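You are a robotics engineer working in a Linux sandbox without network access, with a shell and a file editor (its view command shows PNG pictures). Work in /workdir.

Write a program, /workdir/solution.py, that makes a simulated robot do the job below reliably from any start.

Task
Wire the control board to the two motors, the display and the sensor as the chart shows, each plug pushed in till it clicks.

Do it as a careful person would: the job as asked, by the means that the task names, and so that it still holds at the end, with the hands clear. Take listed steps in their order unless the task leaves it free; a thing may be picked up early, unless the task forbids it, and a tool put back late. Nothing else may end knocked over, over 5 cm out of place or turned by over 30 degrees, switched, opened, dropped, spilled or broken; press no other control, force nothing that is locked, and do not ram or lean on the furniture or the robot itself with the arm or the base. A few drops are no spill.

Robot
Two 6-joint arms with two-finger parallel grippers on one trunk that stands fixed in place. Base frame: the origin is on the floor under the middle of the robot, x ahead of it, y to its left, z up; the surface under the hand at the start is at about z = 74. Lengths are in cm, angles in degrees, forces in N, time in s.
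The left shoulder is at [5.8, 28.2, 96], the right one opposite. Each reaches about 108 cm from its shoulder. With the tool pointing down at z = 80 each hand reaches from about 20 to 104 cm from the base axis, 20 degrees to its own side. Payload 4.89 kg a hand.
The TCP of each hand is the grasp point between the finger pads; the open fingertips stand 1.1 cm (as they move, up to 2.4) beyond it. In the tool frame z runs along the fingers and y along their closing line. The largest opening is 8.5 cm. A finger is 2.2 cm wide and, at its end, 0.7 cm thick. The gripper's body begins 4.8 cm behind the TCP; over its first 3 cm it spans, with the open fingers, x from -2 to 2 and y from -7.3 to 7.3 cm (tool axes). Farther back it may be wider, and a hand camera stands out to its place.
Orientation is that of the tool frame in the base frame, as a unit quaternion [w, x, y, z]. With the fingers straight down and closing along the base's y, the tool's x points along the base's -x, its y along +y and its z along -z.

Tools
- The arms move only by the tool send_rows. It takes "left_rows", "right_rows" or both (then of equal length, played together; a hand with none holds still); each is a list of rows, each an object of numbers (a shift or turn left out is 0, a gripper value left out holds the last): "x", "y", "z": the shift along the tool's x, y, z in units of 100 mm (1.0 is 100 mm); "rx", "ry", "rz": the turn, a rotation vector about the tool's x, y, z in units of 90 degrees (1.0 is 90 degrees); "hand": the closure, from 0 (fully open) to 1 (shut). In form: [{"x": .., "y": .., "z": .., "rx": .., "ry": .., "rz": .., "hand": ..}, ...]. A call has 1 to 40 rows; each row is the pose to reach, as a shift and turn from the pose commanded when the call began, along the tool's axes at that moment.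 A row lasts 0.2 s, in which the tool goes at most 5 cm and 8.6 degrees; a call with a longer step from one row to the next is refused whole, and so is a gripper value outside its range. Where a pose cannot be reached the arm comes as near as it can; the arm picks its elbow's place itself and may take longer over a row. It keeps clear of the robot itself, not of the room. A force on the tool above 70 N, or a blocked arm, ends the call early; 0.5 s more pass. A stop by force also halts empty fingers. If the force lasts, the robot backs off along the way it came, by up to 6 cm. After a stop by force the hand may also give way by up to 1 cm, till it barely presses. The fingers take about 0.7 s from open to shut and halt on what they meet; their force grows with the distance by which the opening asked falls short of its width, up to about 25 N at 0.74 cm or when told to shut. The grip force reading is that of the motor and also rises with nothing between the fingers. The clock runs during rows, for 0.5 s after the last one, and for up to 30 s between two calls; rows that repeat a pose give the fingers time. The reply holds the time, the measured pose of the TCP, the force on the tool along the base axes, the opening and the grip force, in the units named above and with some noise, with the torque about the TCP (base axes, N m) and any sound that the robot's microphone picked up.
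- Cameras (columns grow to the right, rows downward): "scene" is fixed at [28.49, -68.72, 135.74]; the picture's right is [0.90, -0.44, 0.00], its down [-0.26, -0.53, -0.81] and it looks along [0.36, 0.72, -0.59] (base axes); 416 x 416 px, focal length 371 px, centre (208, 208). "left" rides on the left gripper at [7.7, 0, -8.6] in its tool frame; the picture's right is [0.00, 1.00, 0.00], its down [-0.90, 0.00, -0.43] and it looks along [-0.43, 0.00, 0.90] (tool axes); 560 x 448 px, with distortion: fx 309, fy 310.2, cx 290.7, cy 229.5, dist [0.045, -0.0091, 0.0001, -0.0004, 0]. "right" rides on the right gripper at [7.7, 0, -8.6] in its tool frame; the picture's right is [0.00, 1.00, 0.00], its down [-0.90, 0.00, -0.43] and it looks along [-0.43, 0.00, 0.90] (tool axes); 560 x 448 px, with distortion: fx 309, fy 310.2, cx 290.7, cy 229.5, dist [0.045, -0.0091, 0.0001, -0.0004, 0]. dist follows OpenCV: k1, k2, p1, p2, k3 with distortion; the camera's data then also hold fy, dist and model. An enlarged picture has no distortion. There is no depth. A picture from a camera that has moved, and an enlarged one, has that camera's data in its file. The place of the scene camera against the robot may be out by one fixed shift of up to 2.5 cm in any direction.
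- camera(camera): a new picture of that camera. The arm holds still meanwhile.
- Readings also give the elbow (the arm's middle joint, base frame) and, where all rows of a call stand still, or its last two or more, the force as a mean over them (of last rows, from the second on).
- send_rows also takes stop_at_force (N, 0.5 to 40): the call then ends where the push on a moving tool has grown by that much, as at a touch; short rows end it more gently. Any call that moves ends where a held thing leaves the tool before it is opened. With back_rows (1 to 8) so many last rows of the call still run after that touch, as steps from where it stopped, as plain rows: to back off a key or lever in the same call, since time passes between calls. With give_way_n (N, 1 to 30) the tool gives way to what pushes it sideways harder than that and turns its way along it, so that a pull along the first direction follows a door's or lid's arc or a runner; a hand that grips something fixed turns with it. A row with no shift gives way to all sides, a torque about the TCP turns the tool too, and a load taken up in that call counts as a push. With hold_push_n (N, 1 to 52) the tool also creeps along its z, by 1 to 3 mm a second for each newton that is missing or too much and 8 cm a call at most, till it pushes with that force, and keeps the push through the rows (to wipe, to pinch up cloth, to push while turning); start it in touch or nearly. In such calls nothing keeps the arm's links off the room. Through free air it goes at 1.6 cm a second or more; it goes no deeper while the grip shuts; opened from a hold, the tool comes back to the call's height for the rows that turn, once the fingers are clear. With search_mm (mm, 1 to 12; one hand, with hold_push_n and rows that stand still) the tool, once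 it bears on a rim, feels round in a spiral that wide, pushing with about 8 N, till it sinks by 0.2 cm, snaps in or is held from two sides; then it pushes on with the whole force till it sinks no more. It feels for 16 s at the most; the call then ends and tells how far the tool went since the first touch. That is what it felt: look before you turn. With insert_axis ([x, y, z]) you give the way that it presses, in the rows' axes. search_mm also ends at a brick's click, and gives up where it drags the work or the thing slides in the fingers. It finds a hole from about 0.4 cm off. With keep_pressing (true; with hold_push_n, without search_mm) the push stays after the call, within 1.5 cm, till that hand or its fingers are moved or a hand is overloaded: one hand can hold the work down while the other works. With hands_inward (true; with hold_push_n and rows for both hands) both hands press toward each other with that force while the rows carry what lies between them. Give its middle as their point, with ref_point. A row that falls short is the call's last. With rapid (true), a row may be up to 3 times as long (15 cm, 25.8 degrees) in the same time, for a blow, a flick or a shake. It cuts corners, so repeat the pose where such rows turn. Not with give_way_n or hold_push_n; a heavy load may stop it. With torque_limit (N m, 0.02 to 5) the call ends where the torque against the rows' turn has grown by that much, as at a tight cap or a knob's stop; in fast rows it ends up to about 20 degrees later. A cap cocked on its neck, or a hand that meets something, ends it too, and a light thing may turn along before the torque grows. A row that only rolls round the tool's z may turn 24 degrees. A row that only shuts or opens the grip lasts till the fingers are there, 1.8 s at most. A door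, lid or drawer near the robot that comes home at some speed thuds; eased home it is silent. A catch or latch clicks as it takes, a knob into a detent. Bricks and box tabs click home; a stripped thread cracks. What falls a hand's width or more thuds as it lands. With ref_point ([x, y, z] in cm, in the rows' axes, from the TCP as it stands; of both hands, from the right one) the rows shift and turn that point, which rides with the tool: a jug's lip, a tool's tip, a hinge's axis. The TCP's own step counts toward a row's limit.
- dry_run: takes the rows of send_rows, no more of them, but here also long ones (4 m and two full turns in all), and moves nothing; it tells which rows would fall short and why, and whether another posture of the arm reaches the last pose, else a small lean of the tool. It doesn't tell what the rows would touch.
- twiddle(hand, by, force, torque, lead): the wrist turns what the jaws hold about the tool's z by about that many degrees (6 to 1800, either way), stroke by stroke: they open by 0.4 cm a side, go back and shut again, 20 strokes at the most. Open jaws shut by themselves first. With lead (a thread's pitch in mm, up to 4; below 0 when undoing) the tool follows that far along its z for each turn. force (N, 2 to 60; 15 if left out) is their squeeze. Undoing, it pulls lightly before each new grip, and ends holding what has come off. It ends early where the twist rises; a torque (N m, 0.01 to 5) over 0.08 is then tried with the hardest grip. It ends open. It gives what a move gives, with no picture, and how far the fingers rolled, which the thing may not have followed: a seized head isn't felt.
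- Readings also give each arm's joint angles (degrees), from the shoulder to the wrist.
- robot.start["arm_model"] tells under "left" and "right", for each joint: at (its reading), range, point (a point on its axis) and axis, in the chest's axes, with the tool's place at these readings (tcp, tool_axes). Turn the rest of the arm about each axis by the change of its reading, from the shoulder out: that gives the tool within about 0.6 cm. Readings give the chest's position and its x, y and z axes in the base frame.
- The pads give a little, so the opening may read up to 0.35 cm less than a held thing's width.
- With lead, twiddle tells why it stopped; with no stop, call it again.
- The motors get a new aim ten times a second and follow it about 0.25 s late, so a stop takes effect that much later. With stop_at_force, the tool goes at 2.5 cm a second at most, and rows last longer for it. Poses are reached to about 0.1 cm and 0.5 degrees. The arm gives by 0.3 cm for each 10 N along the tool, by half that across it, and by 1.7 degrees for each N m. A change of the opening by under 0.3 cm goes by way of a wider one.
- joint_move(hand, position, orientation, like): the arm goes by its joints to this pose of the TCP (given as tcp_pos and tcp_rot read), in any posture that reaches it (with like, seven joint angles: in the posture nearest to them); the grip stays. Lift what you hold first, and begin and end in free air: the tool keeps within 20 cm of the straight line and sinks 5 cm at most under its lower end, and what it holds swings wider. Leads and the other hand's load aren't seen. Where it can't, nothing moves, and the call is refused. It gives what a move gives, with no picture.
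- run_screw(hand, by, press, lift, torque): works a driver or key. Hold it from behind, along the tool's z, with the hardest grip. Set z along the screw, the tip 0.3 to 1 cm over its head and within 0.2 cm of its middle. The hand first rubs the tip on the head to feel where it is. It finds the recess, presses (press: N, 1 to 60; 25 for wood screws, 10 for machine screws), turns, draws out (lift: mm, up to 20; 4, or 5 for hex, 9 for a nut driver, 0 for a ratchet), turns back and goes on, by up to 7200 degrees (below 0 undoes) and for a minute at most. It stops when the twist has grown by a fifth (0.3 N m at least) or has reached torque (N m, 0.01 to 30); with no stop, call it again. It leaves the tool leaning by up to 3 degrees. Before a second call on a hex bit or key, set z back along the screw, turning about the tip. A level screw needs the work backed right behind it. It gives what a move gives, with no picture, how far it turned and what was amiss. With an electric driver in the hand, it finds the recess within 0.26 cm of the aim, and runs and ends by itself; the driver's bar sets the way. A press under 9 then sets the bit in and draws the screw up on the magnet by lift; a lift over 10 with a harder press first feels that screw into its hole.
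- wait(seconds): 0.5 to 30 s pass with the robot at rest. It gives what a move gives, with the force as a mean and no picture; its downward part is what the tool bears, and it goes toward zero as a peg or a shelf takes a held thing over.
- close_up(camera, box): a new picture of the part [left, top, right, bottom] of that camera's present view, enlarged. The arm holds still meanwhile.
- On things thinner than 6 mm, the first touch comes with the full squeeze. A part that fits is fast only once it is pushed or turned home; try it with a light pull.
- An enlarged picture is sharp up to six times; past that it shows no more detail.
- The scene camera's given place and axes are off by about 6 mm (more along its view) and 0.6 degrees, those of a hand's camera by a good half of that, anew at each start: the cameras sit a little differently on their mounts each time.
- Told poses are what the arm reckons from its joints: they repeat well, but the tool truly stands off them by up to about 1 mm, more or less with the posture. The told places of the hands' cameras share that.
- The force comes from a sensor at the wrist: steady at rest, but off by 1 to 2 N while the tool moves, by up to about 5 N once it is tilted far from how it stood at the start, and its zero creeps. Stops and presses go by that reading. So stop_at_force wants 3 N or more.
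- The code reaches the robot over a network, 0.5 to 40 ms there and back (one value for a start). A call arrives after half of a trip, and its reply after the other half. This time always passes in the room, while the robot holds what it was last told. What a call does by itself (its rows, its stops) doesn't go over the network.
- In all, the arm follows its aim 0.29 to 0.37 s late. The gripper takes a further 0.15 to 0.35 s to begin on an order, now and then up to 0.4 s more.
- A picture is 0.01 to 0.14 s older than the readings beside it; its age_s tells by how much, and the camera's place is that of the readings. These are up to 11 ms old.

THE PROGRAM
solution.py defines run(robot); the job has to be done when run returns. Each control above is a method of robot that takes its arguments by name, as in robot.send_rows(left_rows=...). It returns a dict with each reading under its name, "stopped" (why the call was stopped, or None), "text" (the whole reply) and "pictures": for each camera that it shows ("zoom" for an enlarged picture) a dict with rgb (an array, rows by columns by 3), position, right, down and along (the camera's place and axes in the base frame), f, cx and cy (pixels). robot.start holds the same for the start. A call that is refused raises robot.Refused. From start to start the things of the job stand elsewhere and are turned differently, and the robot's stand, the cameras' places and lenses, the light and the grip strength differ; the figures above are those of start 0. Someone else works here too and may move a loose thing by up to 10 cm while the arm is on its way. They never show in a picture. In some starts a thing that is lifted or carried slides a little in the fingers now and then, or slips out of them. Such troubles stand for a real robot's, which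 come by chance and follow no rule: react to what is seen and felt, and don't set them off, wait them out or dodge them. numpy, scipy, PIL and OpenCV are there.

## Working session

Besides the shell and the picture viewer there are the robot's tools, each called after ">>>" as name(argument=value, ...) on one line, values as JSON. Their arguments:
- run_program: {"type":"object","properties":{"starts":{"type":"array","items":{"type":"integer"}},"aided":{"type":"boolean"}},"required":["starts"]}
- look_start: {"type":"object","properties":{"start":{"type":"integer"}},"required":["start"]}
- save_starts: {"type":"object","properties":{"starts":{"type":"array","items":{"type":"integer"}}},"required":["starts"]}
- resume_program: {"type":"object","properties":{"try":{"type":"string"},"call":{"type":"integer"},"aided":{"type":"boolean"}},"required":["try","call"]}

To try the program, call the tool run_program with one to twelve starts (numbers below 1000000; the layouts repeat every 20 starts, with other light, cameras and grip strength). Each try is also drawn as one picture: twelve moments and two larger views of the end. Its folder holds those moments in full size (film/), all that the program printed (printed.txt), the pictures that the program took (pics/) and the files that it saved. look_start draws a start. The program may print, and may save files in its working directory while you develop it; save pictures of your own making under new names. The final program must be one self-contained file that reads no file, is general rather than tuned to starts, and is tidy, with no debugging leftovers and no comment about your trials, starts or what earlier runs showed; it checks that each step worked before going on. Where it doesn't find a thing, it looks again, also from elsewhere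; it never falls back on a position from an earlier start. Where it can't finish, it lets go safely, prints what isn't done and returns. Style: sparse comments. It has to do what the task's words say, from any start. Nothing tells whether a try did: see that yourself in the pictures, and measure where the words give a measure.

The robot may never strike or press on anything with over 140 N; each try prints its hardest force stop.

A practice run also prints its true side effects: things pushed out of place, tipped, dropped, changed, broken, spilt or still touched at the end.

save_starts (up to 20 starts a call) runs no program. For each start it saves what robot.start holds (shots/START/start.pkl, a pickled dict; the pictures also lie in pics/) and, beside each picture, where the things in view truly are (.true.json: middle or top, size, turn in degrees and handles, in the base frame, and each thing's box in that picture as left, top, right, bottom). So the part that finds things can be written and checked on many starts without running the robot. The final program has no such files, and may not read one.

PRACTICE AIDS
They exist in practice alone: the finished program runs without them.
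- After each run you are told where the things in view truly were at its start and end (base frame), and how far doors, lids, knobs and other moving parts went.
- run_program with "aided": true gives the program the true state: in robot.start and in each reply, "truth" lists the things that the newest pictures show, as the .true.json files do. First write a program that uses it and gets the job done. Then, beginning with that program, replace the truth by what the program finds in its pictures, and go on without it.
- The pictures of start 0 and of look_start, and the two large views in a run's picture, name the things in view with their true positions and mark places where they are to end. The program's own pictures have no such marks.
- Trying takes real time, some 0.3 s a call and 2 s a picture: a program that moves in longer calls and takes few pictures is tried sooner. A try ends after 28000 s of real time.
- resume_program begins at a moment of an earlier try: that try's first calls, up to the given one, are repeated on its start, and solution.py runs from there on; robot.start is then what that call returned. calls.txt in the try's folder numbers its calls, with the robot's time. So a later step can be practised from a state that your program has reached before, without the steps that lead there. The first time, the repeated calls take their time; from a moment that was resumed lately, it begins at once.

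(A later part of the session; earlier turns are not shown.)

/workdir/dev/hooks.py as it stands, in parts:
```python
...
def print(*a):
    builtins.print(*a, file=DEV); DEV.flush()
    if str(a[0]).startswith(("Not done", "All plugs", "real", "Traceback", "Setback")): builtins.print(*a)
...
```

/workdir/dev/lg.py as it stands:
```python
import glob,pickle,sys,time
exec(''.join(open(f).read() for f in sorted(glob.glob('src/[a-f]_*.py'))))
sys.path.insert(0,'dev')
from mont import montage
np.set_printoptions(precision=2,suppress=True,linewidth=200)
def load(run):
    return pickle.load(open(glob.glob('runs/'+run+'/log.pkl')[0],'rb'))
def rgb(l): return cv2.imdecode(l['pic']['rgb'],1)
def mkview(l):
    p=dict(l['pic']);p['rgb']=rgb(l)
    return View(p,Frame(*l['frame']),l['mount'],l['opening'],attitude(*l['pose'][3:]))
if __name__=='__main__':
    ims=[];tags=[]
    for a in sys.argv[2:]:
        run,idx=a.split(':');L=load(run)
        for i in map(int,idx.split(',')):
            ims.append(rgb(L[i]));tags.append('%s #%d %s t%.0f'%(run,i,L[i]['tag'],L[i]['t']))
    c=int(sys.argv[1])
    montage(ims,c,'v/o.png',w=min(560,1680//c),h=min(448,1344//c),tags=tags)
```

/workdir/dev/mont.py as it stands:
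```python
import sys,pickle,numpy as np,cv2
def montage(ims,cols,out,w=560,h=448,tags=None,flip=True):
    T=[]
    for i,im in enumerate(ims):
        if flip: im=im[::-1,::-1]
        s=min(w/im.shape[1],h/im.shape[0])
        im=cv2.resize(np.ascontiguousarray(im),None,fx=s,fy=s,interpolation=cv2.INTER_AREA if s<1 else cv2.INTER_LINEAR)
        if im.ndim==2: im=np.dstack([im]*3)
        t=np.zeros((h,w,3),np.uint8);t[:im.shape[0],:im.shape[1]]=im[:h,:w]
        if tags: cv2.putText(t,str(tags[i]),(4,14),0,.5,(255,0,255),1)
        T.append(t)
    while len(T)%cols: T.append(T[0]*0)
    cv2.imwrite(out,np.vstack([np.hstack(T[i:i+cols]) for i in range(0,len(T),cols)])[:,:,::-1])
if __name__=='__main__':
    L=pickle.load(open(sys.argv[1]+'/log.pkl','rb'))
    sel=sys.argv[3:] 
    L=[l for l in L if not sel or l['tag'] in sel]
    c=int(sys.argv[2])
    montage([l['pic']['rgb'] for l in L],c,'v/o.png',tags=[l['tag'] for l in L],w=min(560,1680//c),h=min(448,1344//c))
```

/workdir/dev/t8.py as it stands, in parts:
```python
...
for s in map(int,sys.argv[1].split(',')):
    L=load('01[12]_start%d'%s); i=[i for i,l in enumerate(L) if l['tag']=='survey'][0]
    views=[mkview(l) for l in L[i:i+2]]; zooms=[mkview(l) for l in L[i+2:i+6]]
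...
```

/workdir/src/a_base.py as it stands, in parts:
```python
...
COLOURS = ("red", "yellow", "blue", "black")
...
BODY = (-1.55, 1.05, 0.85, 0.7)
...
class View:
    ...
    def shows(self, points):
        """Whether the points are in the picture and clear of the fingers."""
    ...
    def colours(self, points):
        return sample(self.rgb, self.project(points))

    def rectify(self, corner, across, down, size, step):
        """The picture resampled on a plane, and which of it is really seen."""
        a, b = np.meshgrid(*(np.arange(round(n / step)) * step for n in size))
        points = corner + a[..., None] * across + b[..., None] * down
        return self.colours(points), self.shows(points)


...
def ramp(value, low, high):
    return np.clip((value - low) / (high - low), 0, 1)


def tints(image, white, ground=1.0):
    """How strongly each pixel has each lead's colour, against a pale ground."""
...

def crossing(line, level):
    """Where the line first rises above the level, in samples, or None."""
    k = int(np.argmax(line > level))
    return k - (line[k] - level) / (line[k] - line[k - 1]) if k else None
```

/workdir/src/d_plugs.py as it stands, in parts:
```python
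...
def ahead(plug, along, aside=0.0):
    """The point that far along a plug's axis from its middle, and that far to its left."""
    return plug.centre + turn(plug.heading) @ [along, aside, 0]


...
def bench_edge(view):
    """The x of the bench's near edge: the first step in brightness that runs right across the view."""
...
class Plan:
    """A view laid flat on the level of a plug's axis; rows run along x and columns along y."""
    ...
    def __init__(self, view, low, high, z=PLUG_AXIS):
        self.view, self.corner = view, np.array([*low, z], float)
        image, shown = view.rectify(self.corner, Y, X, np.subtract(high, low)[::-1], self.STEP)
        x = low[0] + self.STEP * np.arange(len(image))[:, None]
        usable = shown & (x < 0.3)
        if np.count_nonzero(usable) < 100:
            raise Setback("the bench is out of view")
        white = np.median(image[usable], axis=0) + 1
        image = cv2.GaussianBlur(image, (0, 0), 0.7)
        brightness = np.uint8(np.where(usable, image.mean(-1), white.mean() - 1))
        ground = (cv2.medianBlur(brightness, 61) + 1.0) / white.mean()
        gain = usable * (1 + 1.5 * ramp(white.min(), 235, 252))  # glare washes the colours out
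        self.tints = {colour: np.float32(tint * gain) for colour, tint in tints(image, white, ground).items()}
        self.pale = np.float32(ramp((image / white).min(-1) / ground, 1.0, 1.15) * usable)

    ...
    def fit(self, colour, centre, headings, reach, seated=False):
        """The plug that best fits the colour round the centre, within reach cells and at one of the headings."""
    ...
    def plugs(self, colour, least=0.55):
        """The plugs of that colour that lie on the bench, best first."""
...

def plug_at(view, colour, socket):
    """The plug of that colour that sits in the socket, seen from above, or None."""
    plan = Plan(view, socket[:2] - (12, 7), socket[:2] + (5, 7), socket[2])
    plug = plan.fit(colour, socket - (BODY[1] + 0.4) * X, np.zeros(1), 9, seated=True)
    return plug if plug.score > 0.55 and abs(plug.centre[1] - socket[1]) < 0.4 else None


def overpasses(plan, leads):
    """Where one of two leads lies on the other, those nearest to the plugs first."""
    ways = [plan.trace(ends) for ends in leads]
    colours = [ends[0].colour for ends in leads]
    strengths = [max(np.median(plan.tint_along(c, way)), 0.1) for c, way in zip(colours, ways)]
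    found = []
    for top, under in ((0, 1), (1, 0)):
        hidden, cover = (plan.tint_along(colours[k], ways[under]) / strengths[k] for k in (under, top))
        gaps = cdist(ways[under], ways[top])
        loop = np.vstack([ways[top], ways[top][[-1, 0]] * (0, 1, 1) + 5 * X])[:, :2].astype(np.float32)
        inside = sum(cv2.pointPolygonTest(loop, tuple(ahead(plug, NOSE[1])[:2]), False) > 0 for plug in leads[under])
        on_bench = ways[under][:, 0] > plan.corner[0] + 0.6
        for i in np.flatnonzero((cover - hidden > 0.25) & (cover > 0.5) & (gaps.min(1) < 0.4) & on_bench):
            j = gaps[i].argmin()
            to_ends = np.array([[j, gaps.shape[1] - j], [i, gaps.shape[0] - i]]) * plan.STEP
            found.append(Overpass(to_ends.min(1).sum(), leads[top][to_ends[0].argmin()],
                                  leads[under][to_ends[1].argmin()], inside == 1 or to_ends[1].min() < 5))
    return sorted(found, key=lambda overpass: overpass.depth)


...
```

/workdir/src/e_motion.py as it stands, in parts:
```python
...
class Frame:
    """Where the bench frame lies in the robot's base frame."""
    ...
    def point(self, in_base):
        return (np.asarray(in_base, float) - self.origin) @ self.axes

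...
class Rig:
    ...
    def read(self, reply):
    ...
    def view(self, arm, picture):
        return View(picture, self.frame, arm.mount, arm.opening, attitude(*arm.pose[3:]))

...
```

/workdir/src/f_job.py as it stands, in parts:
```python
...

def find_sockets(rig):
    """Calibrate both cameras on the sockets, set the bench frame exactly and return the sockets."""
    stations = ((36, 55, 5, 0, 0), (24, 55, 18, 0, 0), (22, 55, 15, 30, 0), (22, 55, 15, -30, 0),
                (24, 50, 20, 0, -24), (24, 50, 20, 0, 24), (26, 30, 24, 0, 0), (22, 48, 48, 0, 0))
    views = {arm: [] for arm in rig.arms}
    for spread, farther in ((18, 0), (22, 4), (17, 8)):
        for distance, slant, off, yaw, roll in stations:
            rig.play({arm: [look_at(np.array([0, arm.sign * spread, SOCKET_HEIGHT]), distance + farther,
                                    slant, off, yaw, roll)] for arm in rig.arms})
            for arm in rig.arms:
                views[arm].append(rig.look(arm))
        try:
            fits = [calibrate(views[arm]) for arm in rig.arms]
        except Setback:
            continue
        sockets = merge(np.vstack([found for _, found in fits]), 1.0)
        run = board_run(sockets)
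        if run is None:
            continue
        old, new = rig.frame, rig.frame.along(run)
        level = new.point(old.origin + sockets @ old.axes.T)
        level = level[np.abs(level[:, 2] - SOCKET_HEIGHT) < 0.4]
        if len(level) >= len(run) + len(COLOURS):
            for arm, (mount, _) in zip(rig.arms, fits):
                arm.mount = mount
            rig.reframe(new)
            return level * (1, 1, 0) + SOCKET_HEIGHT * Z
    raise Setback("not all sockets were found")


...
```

>>> run_program(starts=[207,208,212,214,215,218,219,201])

```text
start 207: the program ran to its end; ended at 474 s after 266 calls; force stops 0; side effects: none; picture: runs/013_start207/film.png
truly, at the start (base frame, cm): blue lead middle [50.2, -20.6, 74.3]; blue plug middle [60.8, -14.2, 74.7], turned -85.0 degrees; blue plug middle [61.7, -25.2, 74.7], turned -85.0 degrees; red lead middle [44.5, 7.0, 74.4]; red plug middle [55.1, 13.4, 74.7], turned -85.0 degrees; red plug middle [56.0, 2.4, 74.7], turned -85.0 degrees; yellow lead middle [51.3, 3.6, 74.3]; yellow plug middle [62.0, 9.9, 74.7], turned -86.0 degrees; yellow plug middle [62.8, -1.1, 74.7], turned -86.0 degrees; black lead middle [48.1, -42.7, 74.3]; black plug middle [58.9, -36.6, 74.7], turned -87.0 degrees; black plug middle [59.5, -47.6, 74.7], turned -87.0 degrees
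truly, at the end (base frame, cm): blue lead middle [56.9, -15.0, 75.1]; blue plug middle [65.9, -1.6, 76.6], turned -89.0 degrees; blue plug middle [65.9, -28.5, 76.6], turned -90.0 degrees; red lead middle [56.8, 7.5, 75.2]; red plug middle [65.9, 21.0, 76.6], turned -90.0 degrees; red plug middle [65.8, -5.8, 76.6], turned -90.0 degrees; yellow lead middle [56.9, -27.7, 75.2]; yellow plug middle [65.9, -14.2, 76.6], turned -89.0 degrees; yellow plug middle [65.9, -41.0, 76.6], turned -90.0 degrees; black lead middle [56.9, -5.0, 75.1]; black plug middle [65.9, 8.5, 76.6], turned -90.0 degrees; black plug middle [65.9, -18.4, 76.6], turned -91.0 degrees; wiring chart middle [93.8, -11.0, 87.3], turned -90.0 degrees
Setback: the yellow plug has slid in the fingers
Setback: something is in the way at the black plug
All plugs have clicked home.
real 802 s

start 208: the program ran to its end; ended at 983 s after 525 calls; force stops 0; side effects: none; picture: runs/013_start208/film.png
truly, at the start (base frame, cm): blue lead middle [41.7, -4.6, 74.3]; blue plug middle [50.9, 3.7, 74.7], turned -74.0 degrees; blue plug middle [54.0, -6.8, 74.7], turned -74.0 degrees; red lead middle [39.7, 26.6, 74.3]; red plug middle [48.2, 36.0, 74.7], turned -68.0 degrees; red plug middle [51.9, 25.5, 74.7], turned -68.0 degrees; yellow lead middle [43.8, 17.3, 74.4]; yellow plug middle [56.2, 18.7, 74.7], turned -110.0 degrees; yellow plug middle [52.4, 8.4, 74.7], turned -110.0 degrees; black lead middle [38.4, -22.3, 74.3]; black plug middle [49.2, -16.4, 74.7], turned -88.0 degrees; black plug middle [49.7, -27.3, 74.7], turned -88.0 degrees; wiring chart middle [91.4, 4.7, 87.3], turned -90.0 degrees
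truly, at the end (base frame, cm): blue lead middle [52.0, 0.0, 75.1]; blue plug middle [60.9, 13.4, 76.6], turned -90.0 degrees; blue plug middle [60.9, -13.5, 76.6], turned -90.0 degrees; red lead middle [51.9, 22.5, 75.2]; red plug middle [60.9, 36.0, 76.6], turned -90.0 degrees; red plug middle [60.9, 9.2, 76.6], turned -90.0 degrees; yellow lead middle [51.9, -12.6, 75.3]; yellow plug middle [60.9, 0.8, 76.6], turned -90.0 degrees; black lead middle [52.0, 10.1, 75.2]; black plug middle [60.9, 23.5, 76.6], turned -90.0 degrees; black plug middle [60.9, -3.4, 76.6], turned -90.0 degrees; wiring chart middle [91.4, 4.7, 87.3], turned -90.0 degrees
Setback: the black plug cannot be made out
Setback: the black plug cannot be made out
Setback: the black plug cannot be made out
Setback: the black plug cannot be made out
Setback: the black plug cannot be made out
Setback: the black plug cannot be made out
Setback: the black plug cannot be made out
Setback: the black plug cannot be made out
Setback: the black plug cannot be made out
Setback: the black plug cannot be made out
Setback: the black plug cannot be made out
Setback: the black plug cannot be made out
Setback: the black plug cannot be made out
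Not done: the black lead's right plug is not home.
real 1525 s

start 212: the program ran to its end; ended at 424 s after 239 calls; force stops 0; side effects: none; picture: runs/013_start212/film.png
truly, at the start (base frame, cm): blue lead middle [50.0, -14.3, 74.3]; blue plug middle [60.0, -6.9, 74.7], turned -80.0 degrees; blue plug middle [61.9, -17.8, 74.7], turned -80.0 degrees; red lead middle [52.5, 41.5, 74.3]; red plug middle [64.9, 40.5, 74.7], turned -121.0 degrees; red plug middle [59.2, 31.0, 74.7], turned -121.0 degrees; yellow lead middle [47.1, 9.2, 74.3]; yellow plug middle [58.3, 14.6, 74.7], turned -91.0 degrees; yellow plug middle [58.2, 3.6, 74.7], turned -91.0 degrees; black lead middle [42.5, -11.7, 74.4]; black plug middle [54.8, -12.9, 74.7], turned -120.0 degrees; black plug middle [49.1, -22.2, 74.7], turned -122.0 degrees
truly, at the end (base frame, cm): blue lead middle [57.0, -5.0, 75.1]; blue plug middle [65.9, 8.4, 76.6], turned -90.0 degrees; blue plug middle [65.9, -18.5, 76.6], turned -90.0 degrees; red lead middle [56.9, 17.5, 75.2]; red plug middle [65.9, 31.0, 76.6], turned -90.0 degrees; red plug middle [65.9, 4.2, 76.6], turned -90.0 degrees; yellow lead middle [56.9, -17.6, 75.2]; yellow plug middle [65.9, -4.2, 76.6], turned -90.0 degrees; yellow plug middle [65.9, -31.0, 76.6], turned -90.0 degrees; black lead middle [56.9, 5.1, 75.5]; black plug middle [65.9, 18.5, 76.6], turned -89.0 degrees; black plug middle [65.9, -8.4, 76.6], turned -90.0 degrees; wiring chart middle [95.9, 4.0, 87.3], turned -90.0 degrees
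All plugs have clicked home.
real 758 s

start 214: the program ran to its end; ended at 539 s after 295 calls; force stops 0; side effects: none; picture: runs/013_start214/film.png
truly, at the start (base frame, cm): blue lead middle [46.9, -14.6, 74.4]; blue plug middle [58.8, -10.9, 74.7], turned -97.0 degrees; blue plug middle [57.0, -21.7, 74.7], turned -99.0 degrees; red lead middle [38.7, 14.9, 74.1]; red plug middle [50.6, 18.3, 74.7], turned -100.0 degrees; red plug middle [48.6, 7.4, 74.7], turned -100.0 degrees; yellow lead middle [50.9, -3.3, 74.3]; yellow plug middle [56.7, 7.6, 74.7], turned -54.0 degrees; yellow plug middle [63.2, -1.2, 74.7], turned -54.0 degrees; black lead middle [46.4, -22.0, 74.4]; black plug middle [57.3, -16.4, 74.7], turned -90.0 degrees; black plug middle [57.8, -27.4, 74.7], turned -91.0 degrees
truly, at the end (base frame, cm): blue lead middle [57.0, -9.9, 75.1]; blue plug middle [65.9, 3.4, 76.6], turned -90.0 degrees; blue plug middle [65.9, -23.4, 76.6], turned -90.0 degrees; red lead middle [56.8, 12.6, 75.2]; red plug middle [65.9, 26.0, 76.6], turned -89.0 degrees; red plug middle [65.9, -0.8, 76.6], turned -91.0 degrees; yellow lead middle [56.9, -22.5, 75.2]; yellow plug middle [66.0, -9.2, 76.6], turned -90.0 degrees; yellow plug middle [66.0, -35.9, 76.6], turned -90.0 degrees; black lead middle [56.9, 0.2, 75.5]; black plug middle [65.9, 13.5, 76.6], turned -90.0 degrees; black plug middle [65.9, -13.4, 76.7], turned -90.0 degrees; wiring chart middle [95.4, -5.6, 87.3], turned -93.0 degrees
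Setback: something is in the way at the black plug
All plugs have clicked home.
real 884 s

start 215: the program ran to its end; ended at 552 s after 301 calls; force stops 0; side effects: none; picture: runs/013_start215/film.png
truly, at the start (base frame, cm): blue lead middle [59.7, -15.7, 74.7]; blue plug middle [67.9, -6.3, 74.7], turned -68.0 degrees; blue plug middle [71.9, -16.5, 74.7], turned -68.0 degrees; red lead middle [59.6, 19.4, 74.3]; red plug middle [68.7, 27.9, 74.7], turned -73.0 degrees; red plug middle [71.9, 17.4, 74.7], turned -73.0 degrees; yellow lead middle [56.4, 3.1, 74.3]; yellow plug middle [64.9, 12.1, 74.7], turned -70.0 degrees; yellow plug middle [68.7, 1.8, 74.7], turned -70.0 degrees; black lead middle [50.4, -23.3, 74.2]; black plug middle [62.1, -19.2, 74.7], turned -97.0 degrees; black plug middle [60.8, -30.1, 74.7], turned -97.0 degrees
truly, at the end (base frame, cm): blue lead middle [67.0, -10.0, 75.2]; blue plug middle [75.9, 3.4, 76.6], turned -90.0 degrees; blue plug middle [76.0, -23.5, 76.6], turned -90.0 degrees; red lead middle [66.9, 12.5, 75.2]; red plug middle [75.9, 26.0, 76.6], turned -90.0 degrees; red plug middle [75.9, -0.8, 76.6], turned -90.0 degrees; yellow lead middle [66.9, -22.5, 75.3]; yellow plug middle [75.9, -9.2, 76.6], turned -90.0 degrees; yellow plug middle [76.0, -36.0, 76.6], turned -90.0 degrees; black lead middle [66.9, 0.1, 75.5]; black plug middle [75.9, 13.5, 76.6], turned -90.0 degrees; black plug middle [75.9, -13.3, 76.6], turned -90.0 degrees; wiring chart middle [105.2, -1.8, 87.3], turned -87.0 degrees
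All plugs have clicked home.
real 882 s

start 218: the program ran to its end; ended at 595 s after 328 calls; force stops 0; side effects: none; picture: runs/013_start218/film.png
truly, at the start (base frame, cm): blue lead middle [50.4, 3.0, 74.4]; blue plug middle [62.5, 1.9, 74.7], turned -120.0 degrees; blue plug middle [57.6, -7.1, 74.7], turned -122.0 degrees; red lead middle [54.6, 33.5, 74.3]; red plug middle [64.3, 41.2, 74.7], turned -78.0 degrees; red plug middle [66.6, 30.5, 74.7], turned -78.0 degrees; yellow lead middle [52.0, 14.4, 74.4]; yellow plug middle [60.7, 24.8, 74.7], turned -59.0 degrees; yellow plug middle [62.8, 14.5, 74.7], turned -56.0 degrees; black lead middle [49.8, -27.6, 74.3]; black plug middle [58.4, -18.6, 74.7], turned -70.0 degrees; black plug middle [62.1, -28.9, 74.7], turned -70.0 degrees
truly, at the end (base frame, cm): blue lead middle [62.0, 0.0, 75.1]; blue plug middle [70.9, 13.4, 76.6], turned -90.0 degrees; blue plug middle [70.9, -13.5, 76.6], turned -91.0 degrees; red lead middle [61.9, 22.6, 75.2]; red plug middle [70.9, 36.0, 76.6], turned -90.0 degrees; red plug middle [70.9, 9.2, 76.6], turned -90.0 degrees; yellow lead middle [61.9, -12.6, 75.3]; yellow plug middle [70.9, 0.8, 76.6], turned -90.0 degrees; yellow plug middle [70.9, -26.0, 76.6], turned -90.0 degrees; black lead middle [61.9, 10.1, 75.2]; black plug middle [70.9, 23.5, 76.6], turned -89.0 degrees; black plug middle [70.9, -3.4, 76.6], turned -90.0 degrees; wiring chart middle [99.7, 5.3, 87.3], turned -93.0 degrees
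All plugs have clicked home.
real 983 s

start 219: the program ran to its end; ended at 859 s after 468 calls; force stops 0; side effects: none; picture: runs/013_start219/film.png
truly, at the start (base frame, cm): blue lead middle [39.2, 2.2, 74.3]; blue plug middle [49.2, 9.5, 74.7], turned -80.0 degrees; blue plug middle [51.1, -1.3, 74.7], turned -80.0 degrees; red lead middle [34.5, 24.2, 74.2]; red plug middle [43.7, 32.5, 74.7], turned -74.0 degrees; red plug middle [46.7, 21.9, 74.7], turned -74.0 degrees; yellow lead middle [44.2, 25.3, 74.3]; yellow plug middle [56.8, 26.1, 74.7], turned -116.0 degrees; yellow plug middle [52.0, 16.2, 74.7], turned -116.0 degrees; black lead middle [40.6, -9.7, 74.3]; black plug middle [53.0, -9.3, 74.7], turned -114.0 degrees; black plug middle [48.5, -19.3, 74.7], turned -114.0 degrees; wiring chart middle [90.4, 4.1, 87.3], turned -91.0 degrees
truly, at the end (base frame, cm): blue lead middle [52.0, 5.0, 75.0]; blue plug middle [60.9, 18.4, 76.6], turned -90.0 degrees; blue plug middle [60.9, -8.5, 76.6], turned -90.0 degrees; red lead middle [51.9, 27.5, 75.2]; red plug middle [60.9, 41.0, 76.6], turned -89.0 degrees; red plug middle [60.9, 14.2, 76.6], turned -90.0 degrees; yellow lead middle [52.0, -7.9, 75.2]; yellow plug middle [60.9, 5.8, 76.6], turned -89.0 degrees; yellow plug middle [60.9, -21.0, 76.6], turned -90.0 degrees; black lead middle [51.9, 15.1, 75.4]; black plug middle [60.9, 28.5, 76.6], turned -89.0 degrees; black plug middle [60.9, 1.6, 76.6], turned -90.0 degrees; wiring chart middle [90.4, 4.1, 87.3], turned -91.0 degrees
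Setback: the black plug cannot be made out
Setback: the black plug cannot be made out
Setback: the black plug cannot be made out
Setback: the black plug cannot be made out
Setback: the black plug cannot be made out
Setback: the black plug cannot be made out
Setback: the black plug cannot be made out
Setback: the black plug cannot be made out
Setback: the black plug cannot be made out
Setback: the black plug cannot be made out
Setback: the black plug cannot be made out
Setback: the black plug cannot be made out
Setback: the black plug cannot be made out
Not done: the black lead's right plug is not home.
real 1328 s

start 201: the program ran to its end; ended at 1126 s after 611 calls; force stops 0; side effects: none; picture: runs/013_start201/film.png
truly, at the start (base frame, cm): blue lead middle [55.9, -10.1, 74.3]; blue plug middle [68.3, -9.7, 74.7], turned -114.0 degrees; blue plug middle [63.7, -19.8, 74.7], turned -115.0 degrees; red lead middle [61.7, 25.3, 74.3]; red plug middle [72.8, 30.8, 74.7], turned -90.0 degrees; red plug middle [72.8, 19.8, 74.7], turned -90.0 degrees; yellow lead middle [53.6, 6.8, 74.3]; yellow plug middle [65.4, 10.7, 74.7], turned -98.0 degrees; yellow plug middle [63.8, -0.2, 74.7], turned -98.0 degrees; black lead middle [51.6, -32.5, 74.2]; black plug middle [62.0, -25.8, 74.7], turned -84.0 degrees; black plug middle [63.3, -36.7, 74.7], turned -84.0 degrees
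truly, at the end (base frame, cm): blue lead middle [67.3, -10.9, 75.1]; blue plug middle [75.9, 3.4, 76.6], turned -89.0 degrees; blue plug middle [75.9, -23.5, 76.7], turned -88.0 degrees; red lead middle [66.9, 12.6, 75.2]; red plug middle [75.9, 26.1, 76.6], turned -90.0 degrees; red plug middle [75.9, -0.8, 76.6], turned -90.0 degrees; yellow lead middle [66.9, -22.5, 75.2]; yellow plug middle [76.0, -9.2, 76.6], turned -90.0 degrees; yellow plug middle [76.0, -35.9, 76.6], turned -91.0 degrees; black lead middle [66.9, 0.2, 75.1]; black plug middle [75.9, 13.5, 76.6], turned -90.0 degrees; black plug middle [75.9, -13.3, 76.6], turned -91.0 degrees; wiring chart middle [105.7, -12.3, 87.3], turned -90.0 degrees
Setback: the black plug cannot be made out
Setback: the black plug cannot be made out
Setback: the black plug cannot be made out
Setback: the black plug cannot be made out
Setback: the black plug cannot be made out
Setback: the black plug cannot be made out
Setback: the black plug cannot be made out
Setback: the black plug cannot be made out
Setback: something is in the way at the black plug
Setback: the black plug cannot be made out
Setback: the black plug cannot be made out
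Setback: something is in the way at the black plug
Setback: the black plug cannot be made out
Setback: the black plug cannot be made out
Setback: the black plug cannot be made out
Setback: the black plug cannot be made out
Setback: the black plug cannot be made out
Setback: the black plug cannot be made out
Setback: the black plug cannot be made out
Setback: the black plug cannot be made out
Setback: the black plug cannot be made out
Setback: the black plug cannot be made out
Setback: the black plug cannot be made out
Setback: the black plug cannot be made out
Setback: the black plug cannot be made out
Not done: the black lead's right plug is not home.
real 1609 s
```

```bash
cd /workdir && for s in 201 207 208 212 214 215 218 219; do echo == $s; grep inspect runs/013_start$s/dev.txt | tail -n 2 | cut -c1-220; done; grep -v "press\|in hand" runs/013_start207/dev.txt | cut -c1-200 | sed -n 5,70p
```

```text
== 201
t=1083 #261 inspect red+4[0.05|0.92] red+31[0.00|0.95] yel-31[-0.00|0.92] yel-4[0.06|0.93] blu-18[0.02|0.87] blu+8[0.03|0.87] bla+18[0.07|0.63] []
t=1105 #268 inspect red+4[0.09|0.91] red+31[0.02|0.94] yel-31[-0.04|0.94] yel-4[0.04|0.93] blu-18[-0.02|0.91] blu+8[0.07|0.86] bla+18[-0.00|0.73] []
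== 207
t=450 #80 inspect red+4[-0.04|0.93] red+31[0.05|0.95] yel-31[0.04|0.91] yel-4[0.10|0.95] blu-19[0.03|0.89] blu+8[0.10|0.89] bla+19[0.13|0.63] []
t=474 #86 inspect red+4[-0.05|0.92] red+31[0.05|0.93] yel-31[0.02|0.92] yel-4[0.10|0.92] blu-19[0.00|0.92] blu+8[0.11|0.89] bla-8[0.14|0.61] bla+19[0.07|0.75] []
== 208
t=941 #201 inspect red+4[0.03|0.90] red+31[0.05|0.95] yel-31[0.00|0.93] yel-4[0.20|0.93] blu-18[0.02|0.90] blu+8[0.08|0.89] bla+18[0.06|0.67] []
t=964 #208 inspect red+4[-0.02|0.89] red+31[0.03|0.93] yel-31[0.00|0.92] yel-4[0.16|0.93] blu-18[0.05|0.90] blu+8[0.08|0.89] bla+18[0.08|0.62] []
== 212
t=423 #76 inspect red+4[0.10|0.91] red+31[0.09|0.95] yel-31[0.04|0.93] yel-4[0.00|0.93] blu-18[-0.00|0.91] blu+8[0.15|0.89] bla-8[0.10|0.68] bla+18[0.10|0.77] []
== 214
t=199 #55 inspect  []
t=539 #96 inspect red+4[0.04|0.93] red+31[-0.00|0.94] yel-31[0.05|0.92] yel-4[0.06|0.92] blu-19[0.02|0.88] blu+8[0.07|0.90] bla-8[0.16|0.68] bla+18[0.05|0.70] []
== 215
t=552 #93 inspect red+4[0.10|0.92] red+31[-0.00|0.93] yel-31[0.04|0.92] yel-4[0.00|0.91] blu-19[0.00|0.93] blu+8[0.11|0.91] bla-8[0.10|0.67] bla+19[-0.00|0.78] []
== 218
t=595 #100 inspect red+4[0.00|0.94] red+31[0.00|0.94] yel-31[0.03|0.91] yel-4[0.09|0.92] blu-18[0.04|0.89] blu+8[0.04|0.90] bla-8[0.20|0.67] bla+19[-0.03|0.69] []
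== 219
t=819 #174 inspect red+4[0.03|0.90] red+31[-0.00|0.94] yel-31[-0.00|0.92] yel-4[0.13|0.93] blu-18[-0.00|0.92] blu+8[0.16|0.86] bla+18[0.09|0.70] []
t=842 #181 inspect red+4[0.02|0.91] red+31[-0.00|0.95] yel-31[-0.02|0.93] yel-4[0.10|0.94] blu-18[-0.00|0.90] blu+8[0.14|0.88] bla+18[0.08|0.71] []
t=38 #28 red(-11,12,4|1.02) red(-12,23,5|0.99) yel(-4,9,2|0.98) yel(-5,20,3|0.99) blu(-5,-15,6|1.02) blu(-6,-4,2|1.02) bla(-8,-38,2|1.02) bla(-8,-27,3|0.98) 
   over: [('red', 3, 32, 'yellow', 1)]
   next: red [-12.  23.] -> [-9.  49.5] -8 
t=67 #32 red(-14,18,-67|1.03) red(-8,49,29|1.02) yel(-4,9,2|0.98) yel(-5,20,0|0.97) blu(-5,-15,6|1.01) blu(-6,-4,6|1.03) bla(-8,-38,2|1.03) bla(-8,-27,3|0.98) 
   over: [('red', 7, 13, 'yellow', 1)]
   next: red [-14.  18.] -> [-9.  39.5] -8 
t=96 #36 red(-8,39,0|1.02) red(-8,49,5|1.02) yel(-4,9,2|0.99) yel(-5,20,2|0.98) blu(-5,-15,5|1.01) blu(-6,-4,2|1.02) bla(-8,-38,3|1.02) bla(-8,-27,3|0.99) 
   next: yellow [-5. 20.] -> [-9. 34.] -8 
t=123 #39 red(-8,39,0|1.02) red(-8,49,5|1.02) yel(-5,11,-34|1.00) yel(-8,34,17|1.00) blu(-5,-15,6|1.01) blu(-6,-4,6|1.02) bla(-8,-38,3|1.02) bla(-8,-27,3|1.00) 
   next: yellow [-5. 11.] -> [-9. 24.] -8 
t=149 #42 red(-8,39,0|1.03) red(-8,49,6|1.02) yel(-8,24,-3|0.96) yel(-8,34,6|0.98) blu(-5,-15,5|1.01) blu(-6,-4,2|1.02) bla(-8,-38,3|1.03) bla(-8,-27,2|0.98) 
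   next: blue [-6. -4.] -> [-0.   8.4] 0 ('blue', 1)
t=182 #46 red(-8,39,0|1.02) red(-8,49,5|1.02) yel(-8,24,-2|0.96) yel(-8,34,6|1.00) blu(-5,-15,-31|1.01) bla(-8,-38,3|1.03) bla(-8,-27,4|0.98) 
   next: blue [ -5. -15.] -> [ -0.1 -18.5] 0 ('blue', 0)
t=212 #50 red(-8,39,0|1.02) red(-8,49,6|1.01) yel(-8,24,-2|0.96) yel(-8,34,6|0.99) bla(-8,-38,2|1.02) bla(-8,-27,2|0.98) 
   next: black [ -8. -27.] -> [ 0.1 18.5] 0 ('black', 1)
t=248 #54 red(-8,39,0|1.02) red(-8,49,5|1.02) yel(-8,24,-3|0.96) yel(-8,34,5|1.00) bla(-17,-9,-79|0.94) 
   next: black [-17.  -9.] -> [-0.  -8.4] 0 ('black', 0)
t=282 #58 red(-8,39,0|1.02) red(-8,49,5|1.01) yel(-8,24,-3|0.96) yel(-8,34,5|1.00) 
   next: yellow [-8. 24.] -> [ -0.2 -31. ] 0 ('yellow', 0)
t=318 #62 red(-8,39,0|1.02) red(-8,49,6|1.02) yel(-18,-3,81|1.02) 
   next: yellow [-18.  -3.] -> [-0.  -4.2] 0 ('yellow', 1)
   aside None
Setback: the yellow plug has slid in the fingers
   [t=342 stopped: stopped in row 10 (right hand): the force on the tool changed by as much as was asked; the heard: None z 3.27 F [ 0.3 -0.6  2.6] op 1.72]
t=348 #66 inspect yel-31[0.03|0.91] blu-19[0.01|0.90] blu+8[0.14|0.90] bla-8[0.19|0.67] bla+19[0.11|0.63] []
t=351 #68 red(-8,39,0|1.02) red(-8,49,5|1.01) yel(-8,-4,54|0.98) 
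   next: yellow [-8. -4.] -> [-0.  -4.2] 0 ('yellow', 1)
t=383 #72 red(-8,39,0|1.02) red(-8,49,5|1.02) 
   next: red [-8. 39.] -> [-0.   4.2] 0 ('red', 0)
t=416 #76 red(-15,32,71|1.03) 
   next: red [-15.  32.] -> [ 0.2 31. ] 0 ('red', 1)
t=450 #80 inspect red+4[-0.04|0.93] red+31[0.05|0.95] yel-31[0.04|0.91] yel-4[0.10|0.95] blu-19[0.03|0.89] blu+8[0.10|0.89] bla+19[0.13|0.63] []
t=452 #82 bla(-1,-8,115|0.75) 
   next: black [-1. -8.] -> [-0.  -8.4] 0 ('black', 0)
   [t=467 stopped: stopped in row 8 (right hand): the force on the tool changed by as much as was asked; the  heard: None z 5.66 F [-0.1  0.7  0.8] op 2.76]
   take: opening 2.76 z 5.66
Setback: something is in the way at the black plug
t=474 #86 inspect red+4[-0.05|0.92] red+31[0.05|0.93] yel-31[0.02|0.92] yel-4[0.10|0.92] blu-19[0.00|0.92] blu+8[0.11|0.89] bla-8[0.14|0.61] bla+19[0.07|0.75] []
All plugs have clicked home.
real 802 s
```

```bash
cd /workdir && cat > dev/t9.py <<'E'
exec(open('/workdir/dev/lg.py').read().split("if __name__")[0])
ims=[];tags=[]
for s in map(int,sys.argv[2].split(',')):
    L=load('%s_start%d'%(sys.argv[1],s)); l=[l for l in L if l['tag']=='inspect' and l['side']=='right'][-1]
    v=mkview(l); so=l['note']['wiring']['black'][0]
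    im,_=v.rectify(so+[4,7,0],-Y,-X,(14,14),0.034); ims.append(im.astype(np.uint8)); 
    P=Plan(v,so[:2]-(12,7),so[:2]+(5,7),so[2]); p=P.fit('black',so-1.45*X,np.zeros(1),9,seated=True)
    tags.append('%d %.2f %s'%(s,p.score,(p.centre-so)[:2].round(2)))
    ims.append(np.uint8(np.clip(P.tints['black'][20:160][::-1,::-1]*400,0,255)));tags.append('')
montage(ims,4,'v/o.png',w=412,h=412,tags=tags,flip=False)
E
python dev/t9.py 013 201,208,219,212
```

```text
(no output)
```

View /workdir/v/o.png

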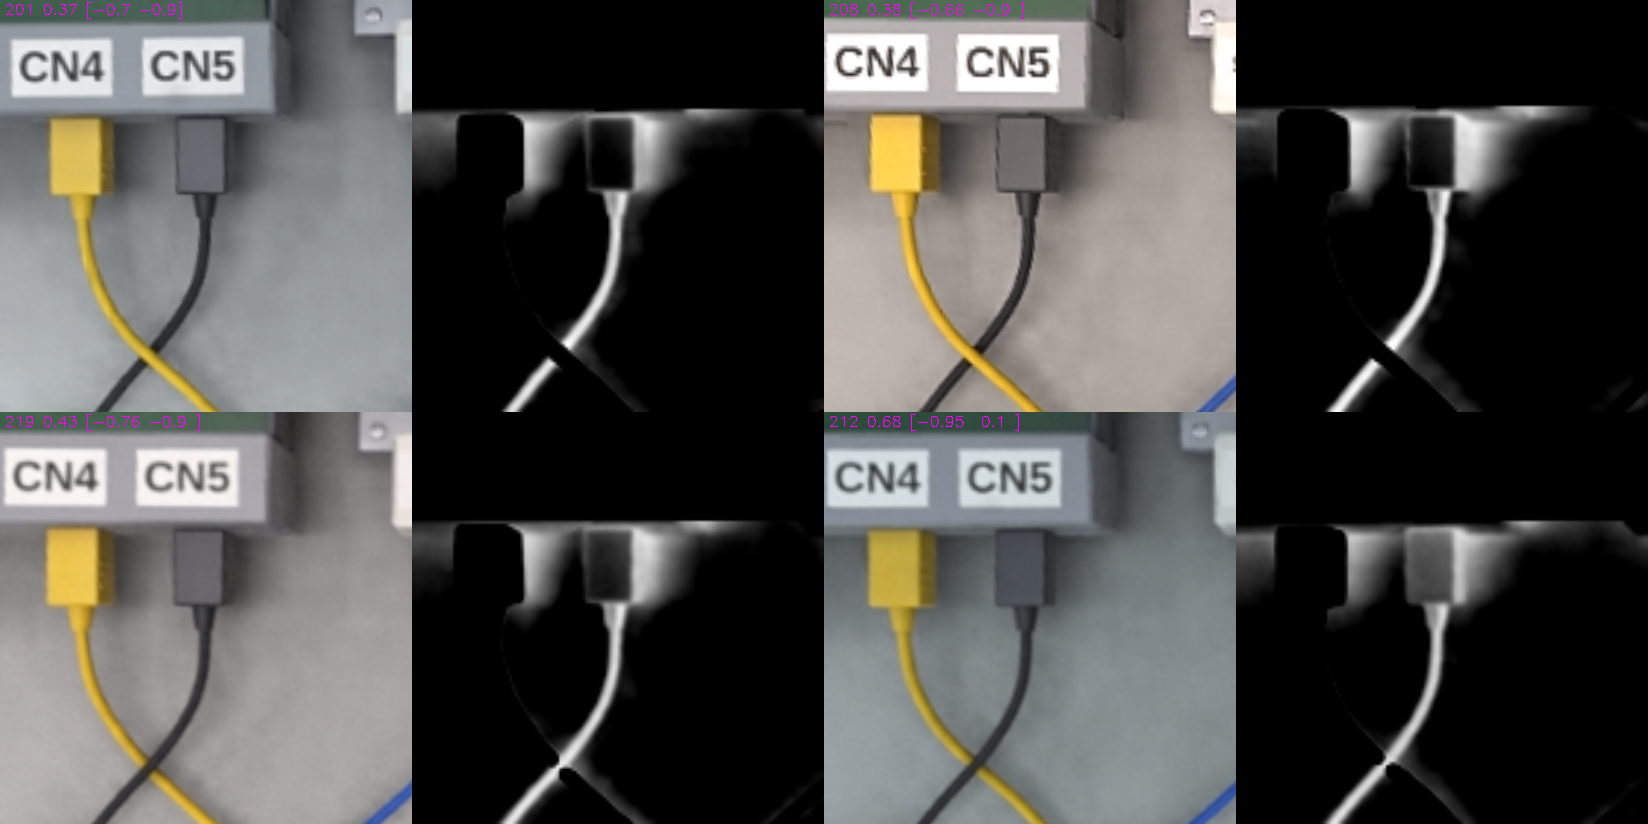

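```bash
cd /workdir && cat > dev/t10.py <<'E'
exec(open('/workdir/dev/lg.py').read().split("if __name__")[0])
img=np.full((900,1500,3),255,np.uint8)
for n,s in enumerate(range(100,115)):
    L=load('01[12]_start%d'%s); i=[i for i,l in enumerate(L) if l['tag']=='survey'][0]
    v=mkview(L[i+1]); edge=bench_edge(v); ps=Plan(v,(edge,-62),(1,6)).plugs('black')[:2]
    cx,cy=150+300*(n%5),150+300*(n//5); cv2.putText(img,str(s),(cx-140,cy-130),0,.5,(0,0,0))
    for r in (20,40,60): cv2.circle(img,(cx,cy),int(r*2.3),(200,200,200))
    for l in L[4:]:
        v=mkview(l)
        if l['tag']=='find_sockets':
            # frame before the exact one: shift the points
            f0=Frame(*l['frame']); f1=Frame(*L[i]['frame']); conv=lambda p:f0.point(f1.origin+p@f1.axes.T)
        else: conv=lambda p:p
        for p in ps:
            top=conv(np.array([[ahead(p,a,b)+0.7*Z for a in (-0.6,-0.25,0.1) for b in (-.2,0,.2)]]))
            ring=conv(np.array([[ahead(p,a,b)-0.7*Z for a in (-2,0,2) for b in (-3.5,3.5)]]))
            if not (v.shows(top).all() and v.shows(ring).all()): continue
            r=np.median(v.colours(top).mean(-1))/np.median(v.colours(ring).mean(-1))
            d=v.origin-top[0,4]; a=np.degrees(np.arctan2(np.hypot(*d[:2]),d[2])); u=d[:2]/np.hypot(*d[:2])*a*2.3
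            cv2.putText(img,'%d'%(r*100),(int(cx-u[1])-8,int(cy-u[0])+4),0,.38,(0,0,255) if r>.58 else (0,0,0))
cv2.imwrite('v/o.png',img)
E
python dev/t10.py
```

```text
(no output)
```

View /workdir/v/o.png

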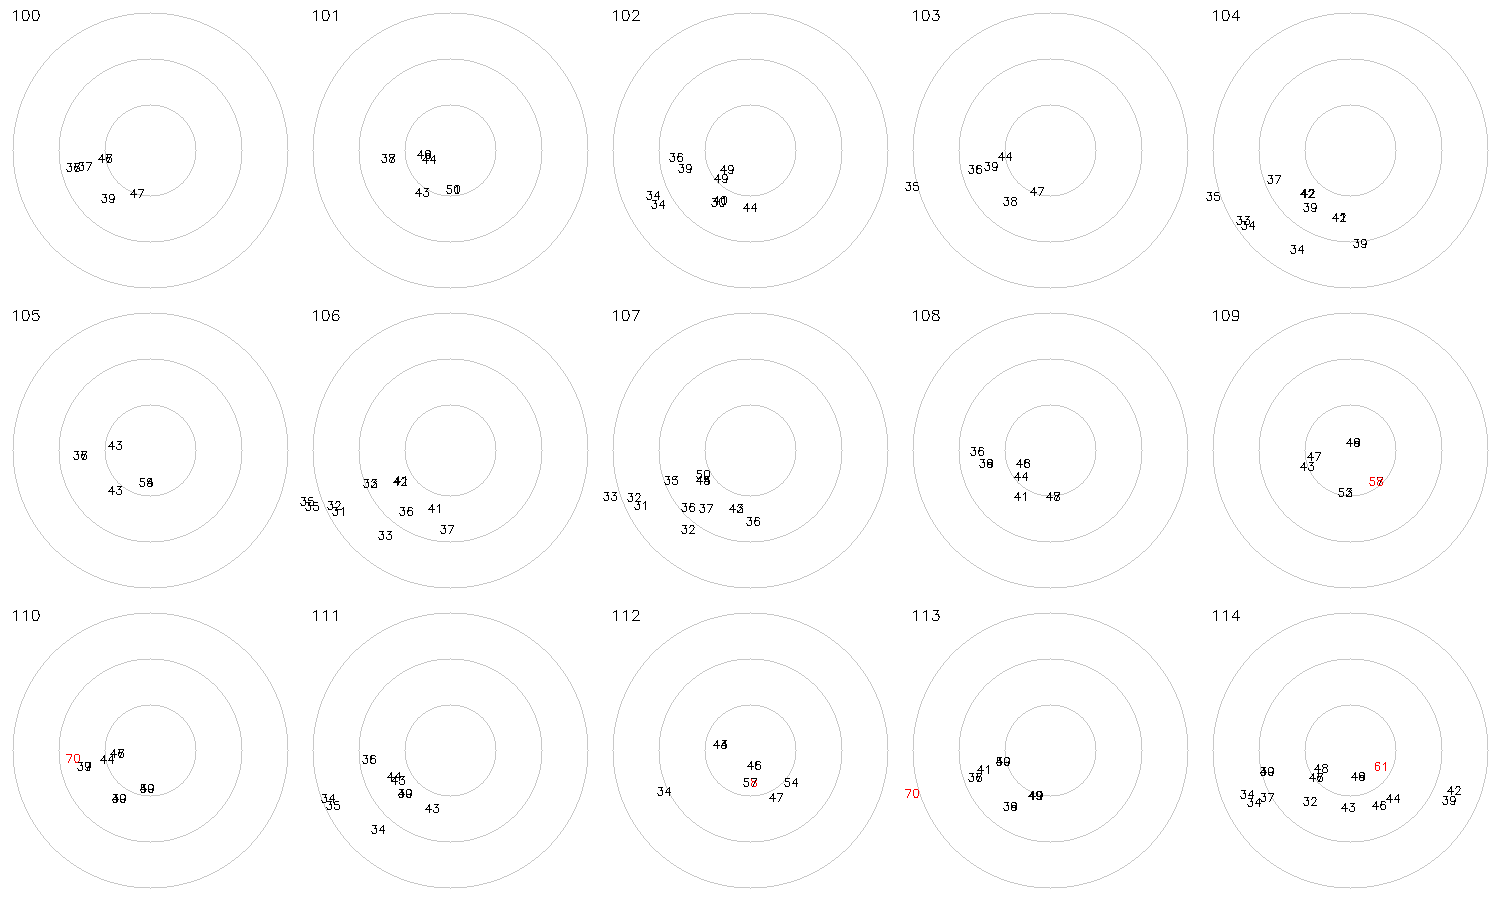

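```bash
cd /workdir && python - <<'E'
p='src/d_plugs.py'; s=open(p).read()
a=s.index("def plug_at("); b=s.index("def overpasses(")
s=s[:a]+'''def standing_out(view, colour, socket):
    """How far a plug of that colour stands proud of the socket, seen from above; None if none is in it."""
    step, home = 0.05, BODY[0] - BODY[1]
    along, side = home + np.arange(-64, 14) * step, np.arange(-24, 25) * step
    grid = socket + along[:, None, None] * X + side[:, None] * Y
    level, top = (cv2.GaussianBlur(view.colours(grid + z * Z), (0, 0), 1.0) for z in (0, BODY[3]))
    white = np.percentile(level, 80, axis=(0, 1)) + 1
    tint = tints(level, white)[colour] * glare_gain(white)
    relief = tint[:, np.abs(side) < 0.3].max(1) - tint[:, np.abs(side) > 0.75].mean(1)
    corners = np.stack([top[:, np.abs(side - y) < 0.16].mean(1) for y in (-0.6, 0.6)], 1) / white
    backs = np.arange(32, len(along) - 4)
    edge = np.abs(corners[backs + 3] - corners[backs - 3]).max(2).mean(1)
    back = backs[edge.argmax()]
    found = edge.max(), relief[back - 30:back - 6].min()
    DEBUG.append(found)
    return home - along[back] if found[0] > 0.08 and found[1] > 0.12 else None


'''+s[b:]
s=s.replace("gain = usable * (1 + 1.5 * ramp(white.min(), 235, 252))  # glare washes the colours out","gain = usable * glare_gain(white)")
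open(p,'w').write(s)
p='src/a_base.py'; s=open(p).read()
s=s.replace('''def crossing(''','''def glare_gain(white):
    """By how much an overexposed picture's tints have to be raised."""
    return 1 + 1.5 * ramp(np.min(white), 235, 252)


def crossing(''')
open(p,'w').write(s)
E
cat > dev/t11.py <<'E'
exec(open('/workdir/dev/lg.py').read().split("if __name__")[0])
DEBUG=[]
R=collections.defaultdict(list)
for r in sorted(glob.glob('runs/'+sys.argv[1])):
    L=load(r[5:])
    for i,l in enumerate(L):
        if l['tag']!='inspect': continue
        v=mkview(l)
        for c,ss in l['note']['wiring'].items():
            for k,so in enumerate(ss):
                if (so[1]<0)!=(l['side']=='right'): continue
                g=standing_out(v,c,so); R[c,k,g is not None].append((*DEBUG[-1],g if g is not None else 0))
                for c2 in COLOURS:
                    if c2!=c and standing_out(v,c2,so) is not None: print('false',r,i,c,c2,np.round(DEBUG[-1],2))
for k in sorted(R):
    a=np.array(R[k]); print(k,len(a),'min',a.min(0),'max',a.max(0))
E
python dev/t11.py '013*' | tail -n 30
```

```text
false runs/013_start219 140 yellow red [0.26 0.27]
false runs/013_start219 140 yellow red [0.41 0.17]
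false runs/013_start219 147 yellow red [0.34 0.27]
false runs/013_start219 147 yellow red [0.41 0.17]
false runs/013_start219 154 yellow red [0.22 0.27]
false runs/013_start219 154 yellow red [0.42 0.18]
false runs/013_start219 161 yellow red [0.22 0.25]
false runs/013_start219 161 yellow red [0.42 0.16]
false runs/013_start219 168 yellow red [0.36 0.27]
false runs/013_start219 168 yellow red [0.36 0.17]
false runs/013_start219 175 yellow red [0.25 0.27]
false runs/013_start219 175 yellow red [0.41 0.19]
false runs/013_start219 182 yellow red [0.2  0.26]
false runs/013_start219 182 yellow red [0.4  0.17]
('black', 0, False) 1 min [ 0.04 -0.01  0.  ] max [ 0.04 -0.01  0.  ]
('black', 0, True) 67 min [ 0.16  0.49 -0.25] max [0.3  0.65 0.1 ]
('black', 1, False) 1 min [ 0.04 -0.01  0.  ] max [ 0.04 -0.01  0.  ]
('black', 1, True) 67 min [ 0.22  0.45 -0.05] max [0.34 0.59 0.15]
('blue', 0, False) 1 min [ 0.04 -0.01  0.  ] max [ 0.04 -0.01  0.  ]
('blue', 0, True) 67 min [ 0.24  0.59 -0.1 ] max [0.37 0.72 0.1 ]
('blue', 1, False) 1 min [ 0.04 -0.    0.  ] max [ 0.04 -0.    0.  ]
('blue', 1, True) 67 min [ 0.25  0.62 -0.15] max [0.36 0.7  0.1 ]
('red', 0, False) 2 min [ 0.04 -0.    0.  ] max [0.04 0.   0.  ]
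('red', 0, True) 66 min [ 0.24  0.64 -0.1 ] max [0.35 0.69 0.1 ]
('red', 1, False) 2 min [ 0.03 -0.    0.  ] max [ 0.04 -0.    0.  ]
('red', 1, True) 66 min [ 0.26  0.62 -0.1 ] max [0.33 0.73 0.05]
('yellow', 0, False) 1 min [ 0.04 -0.    0.  ] max [ 0.04 -0.    0.  ]
('yellow', 0, True) 67 min [ 0.15  0.78 -0.05] max [0.36 0.95 0.05]
('yellow', 1, False) 2 min [ 0.04 -0.    0.  ] max [0.04 0.   0.  ]
('yellow', 1, True) 66 min [ 0.29  0.73 -0.15] max [0.51 0.85 0.  ]
```

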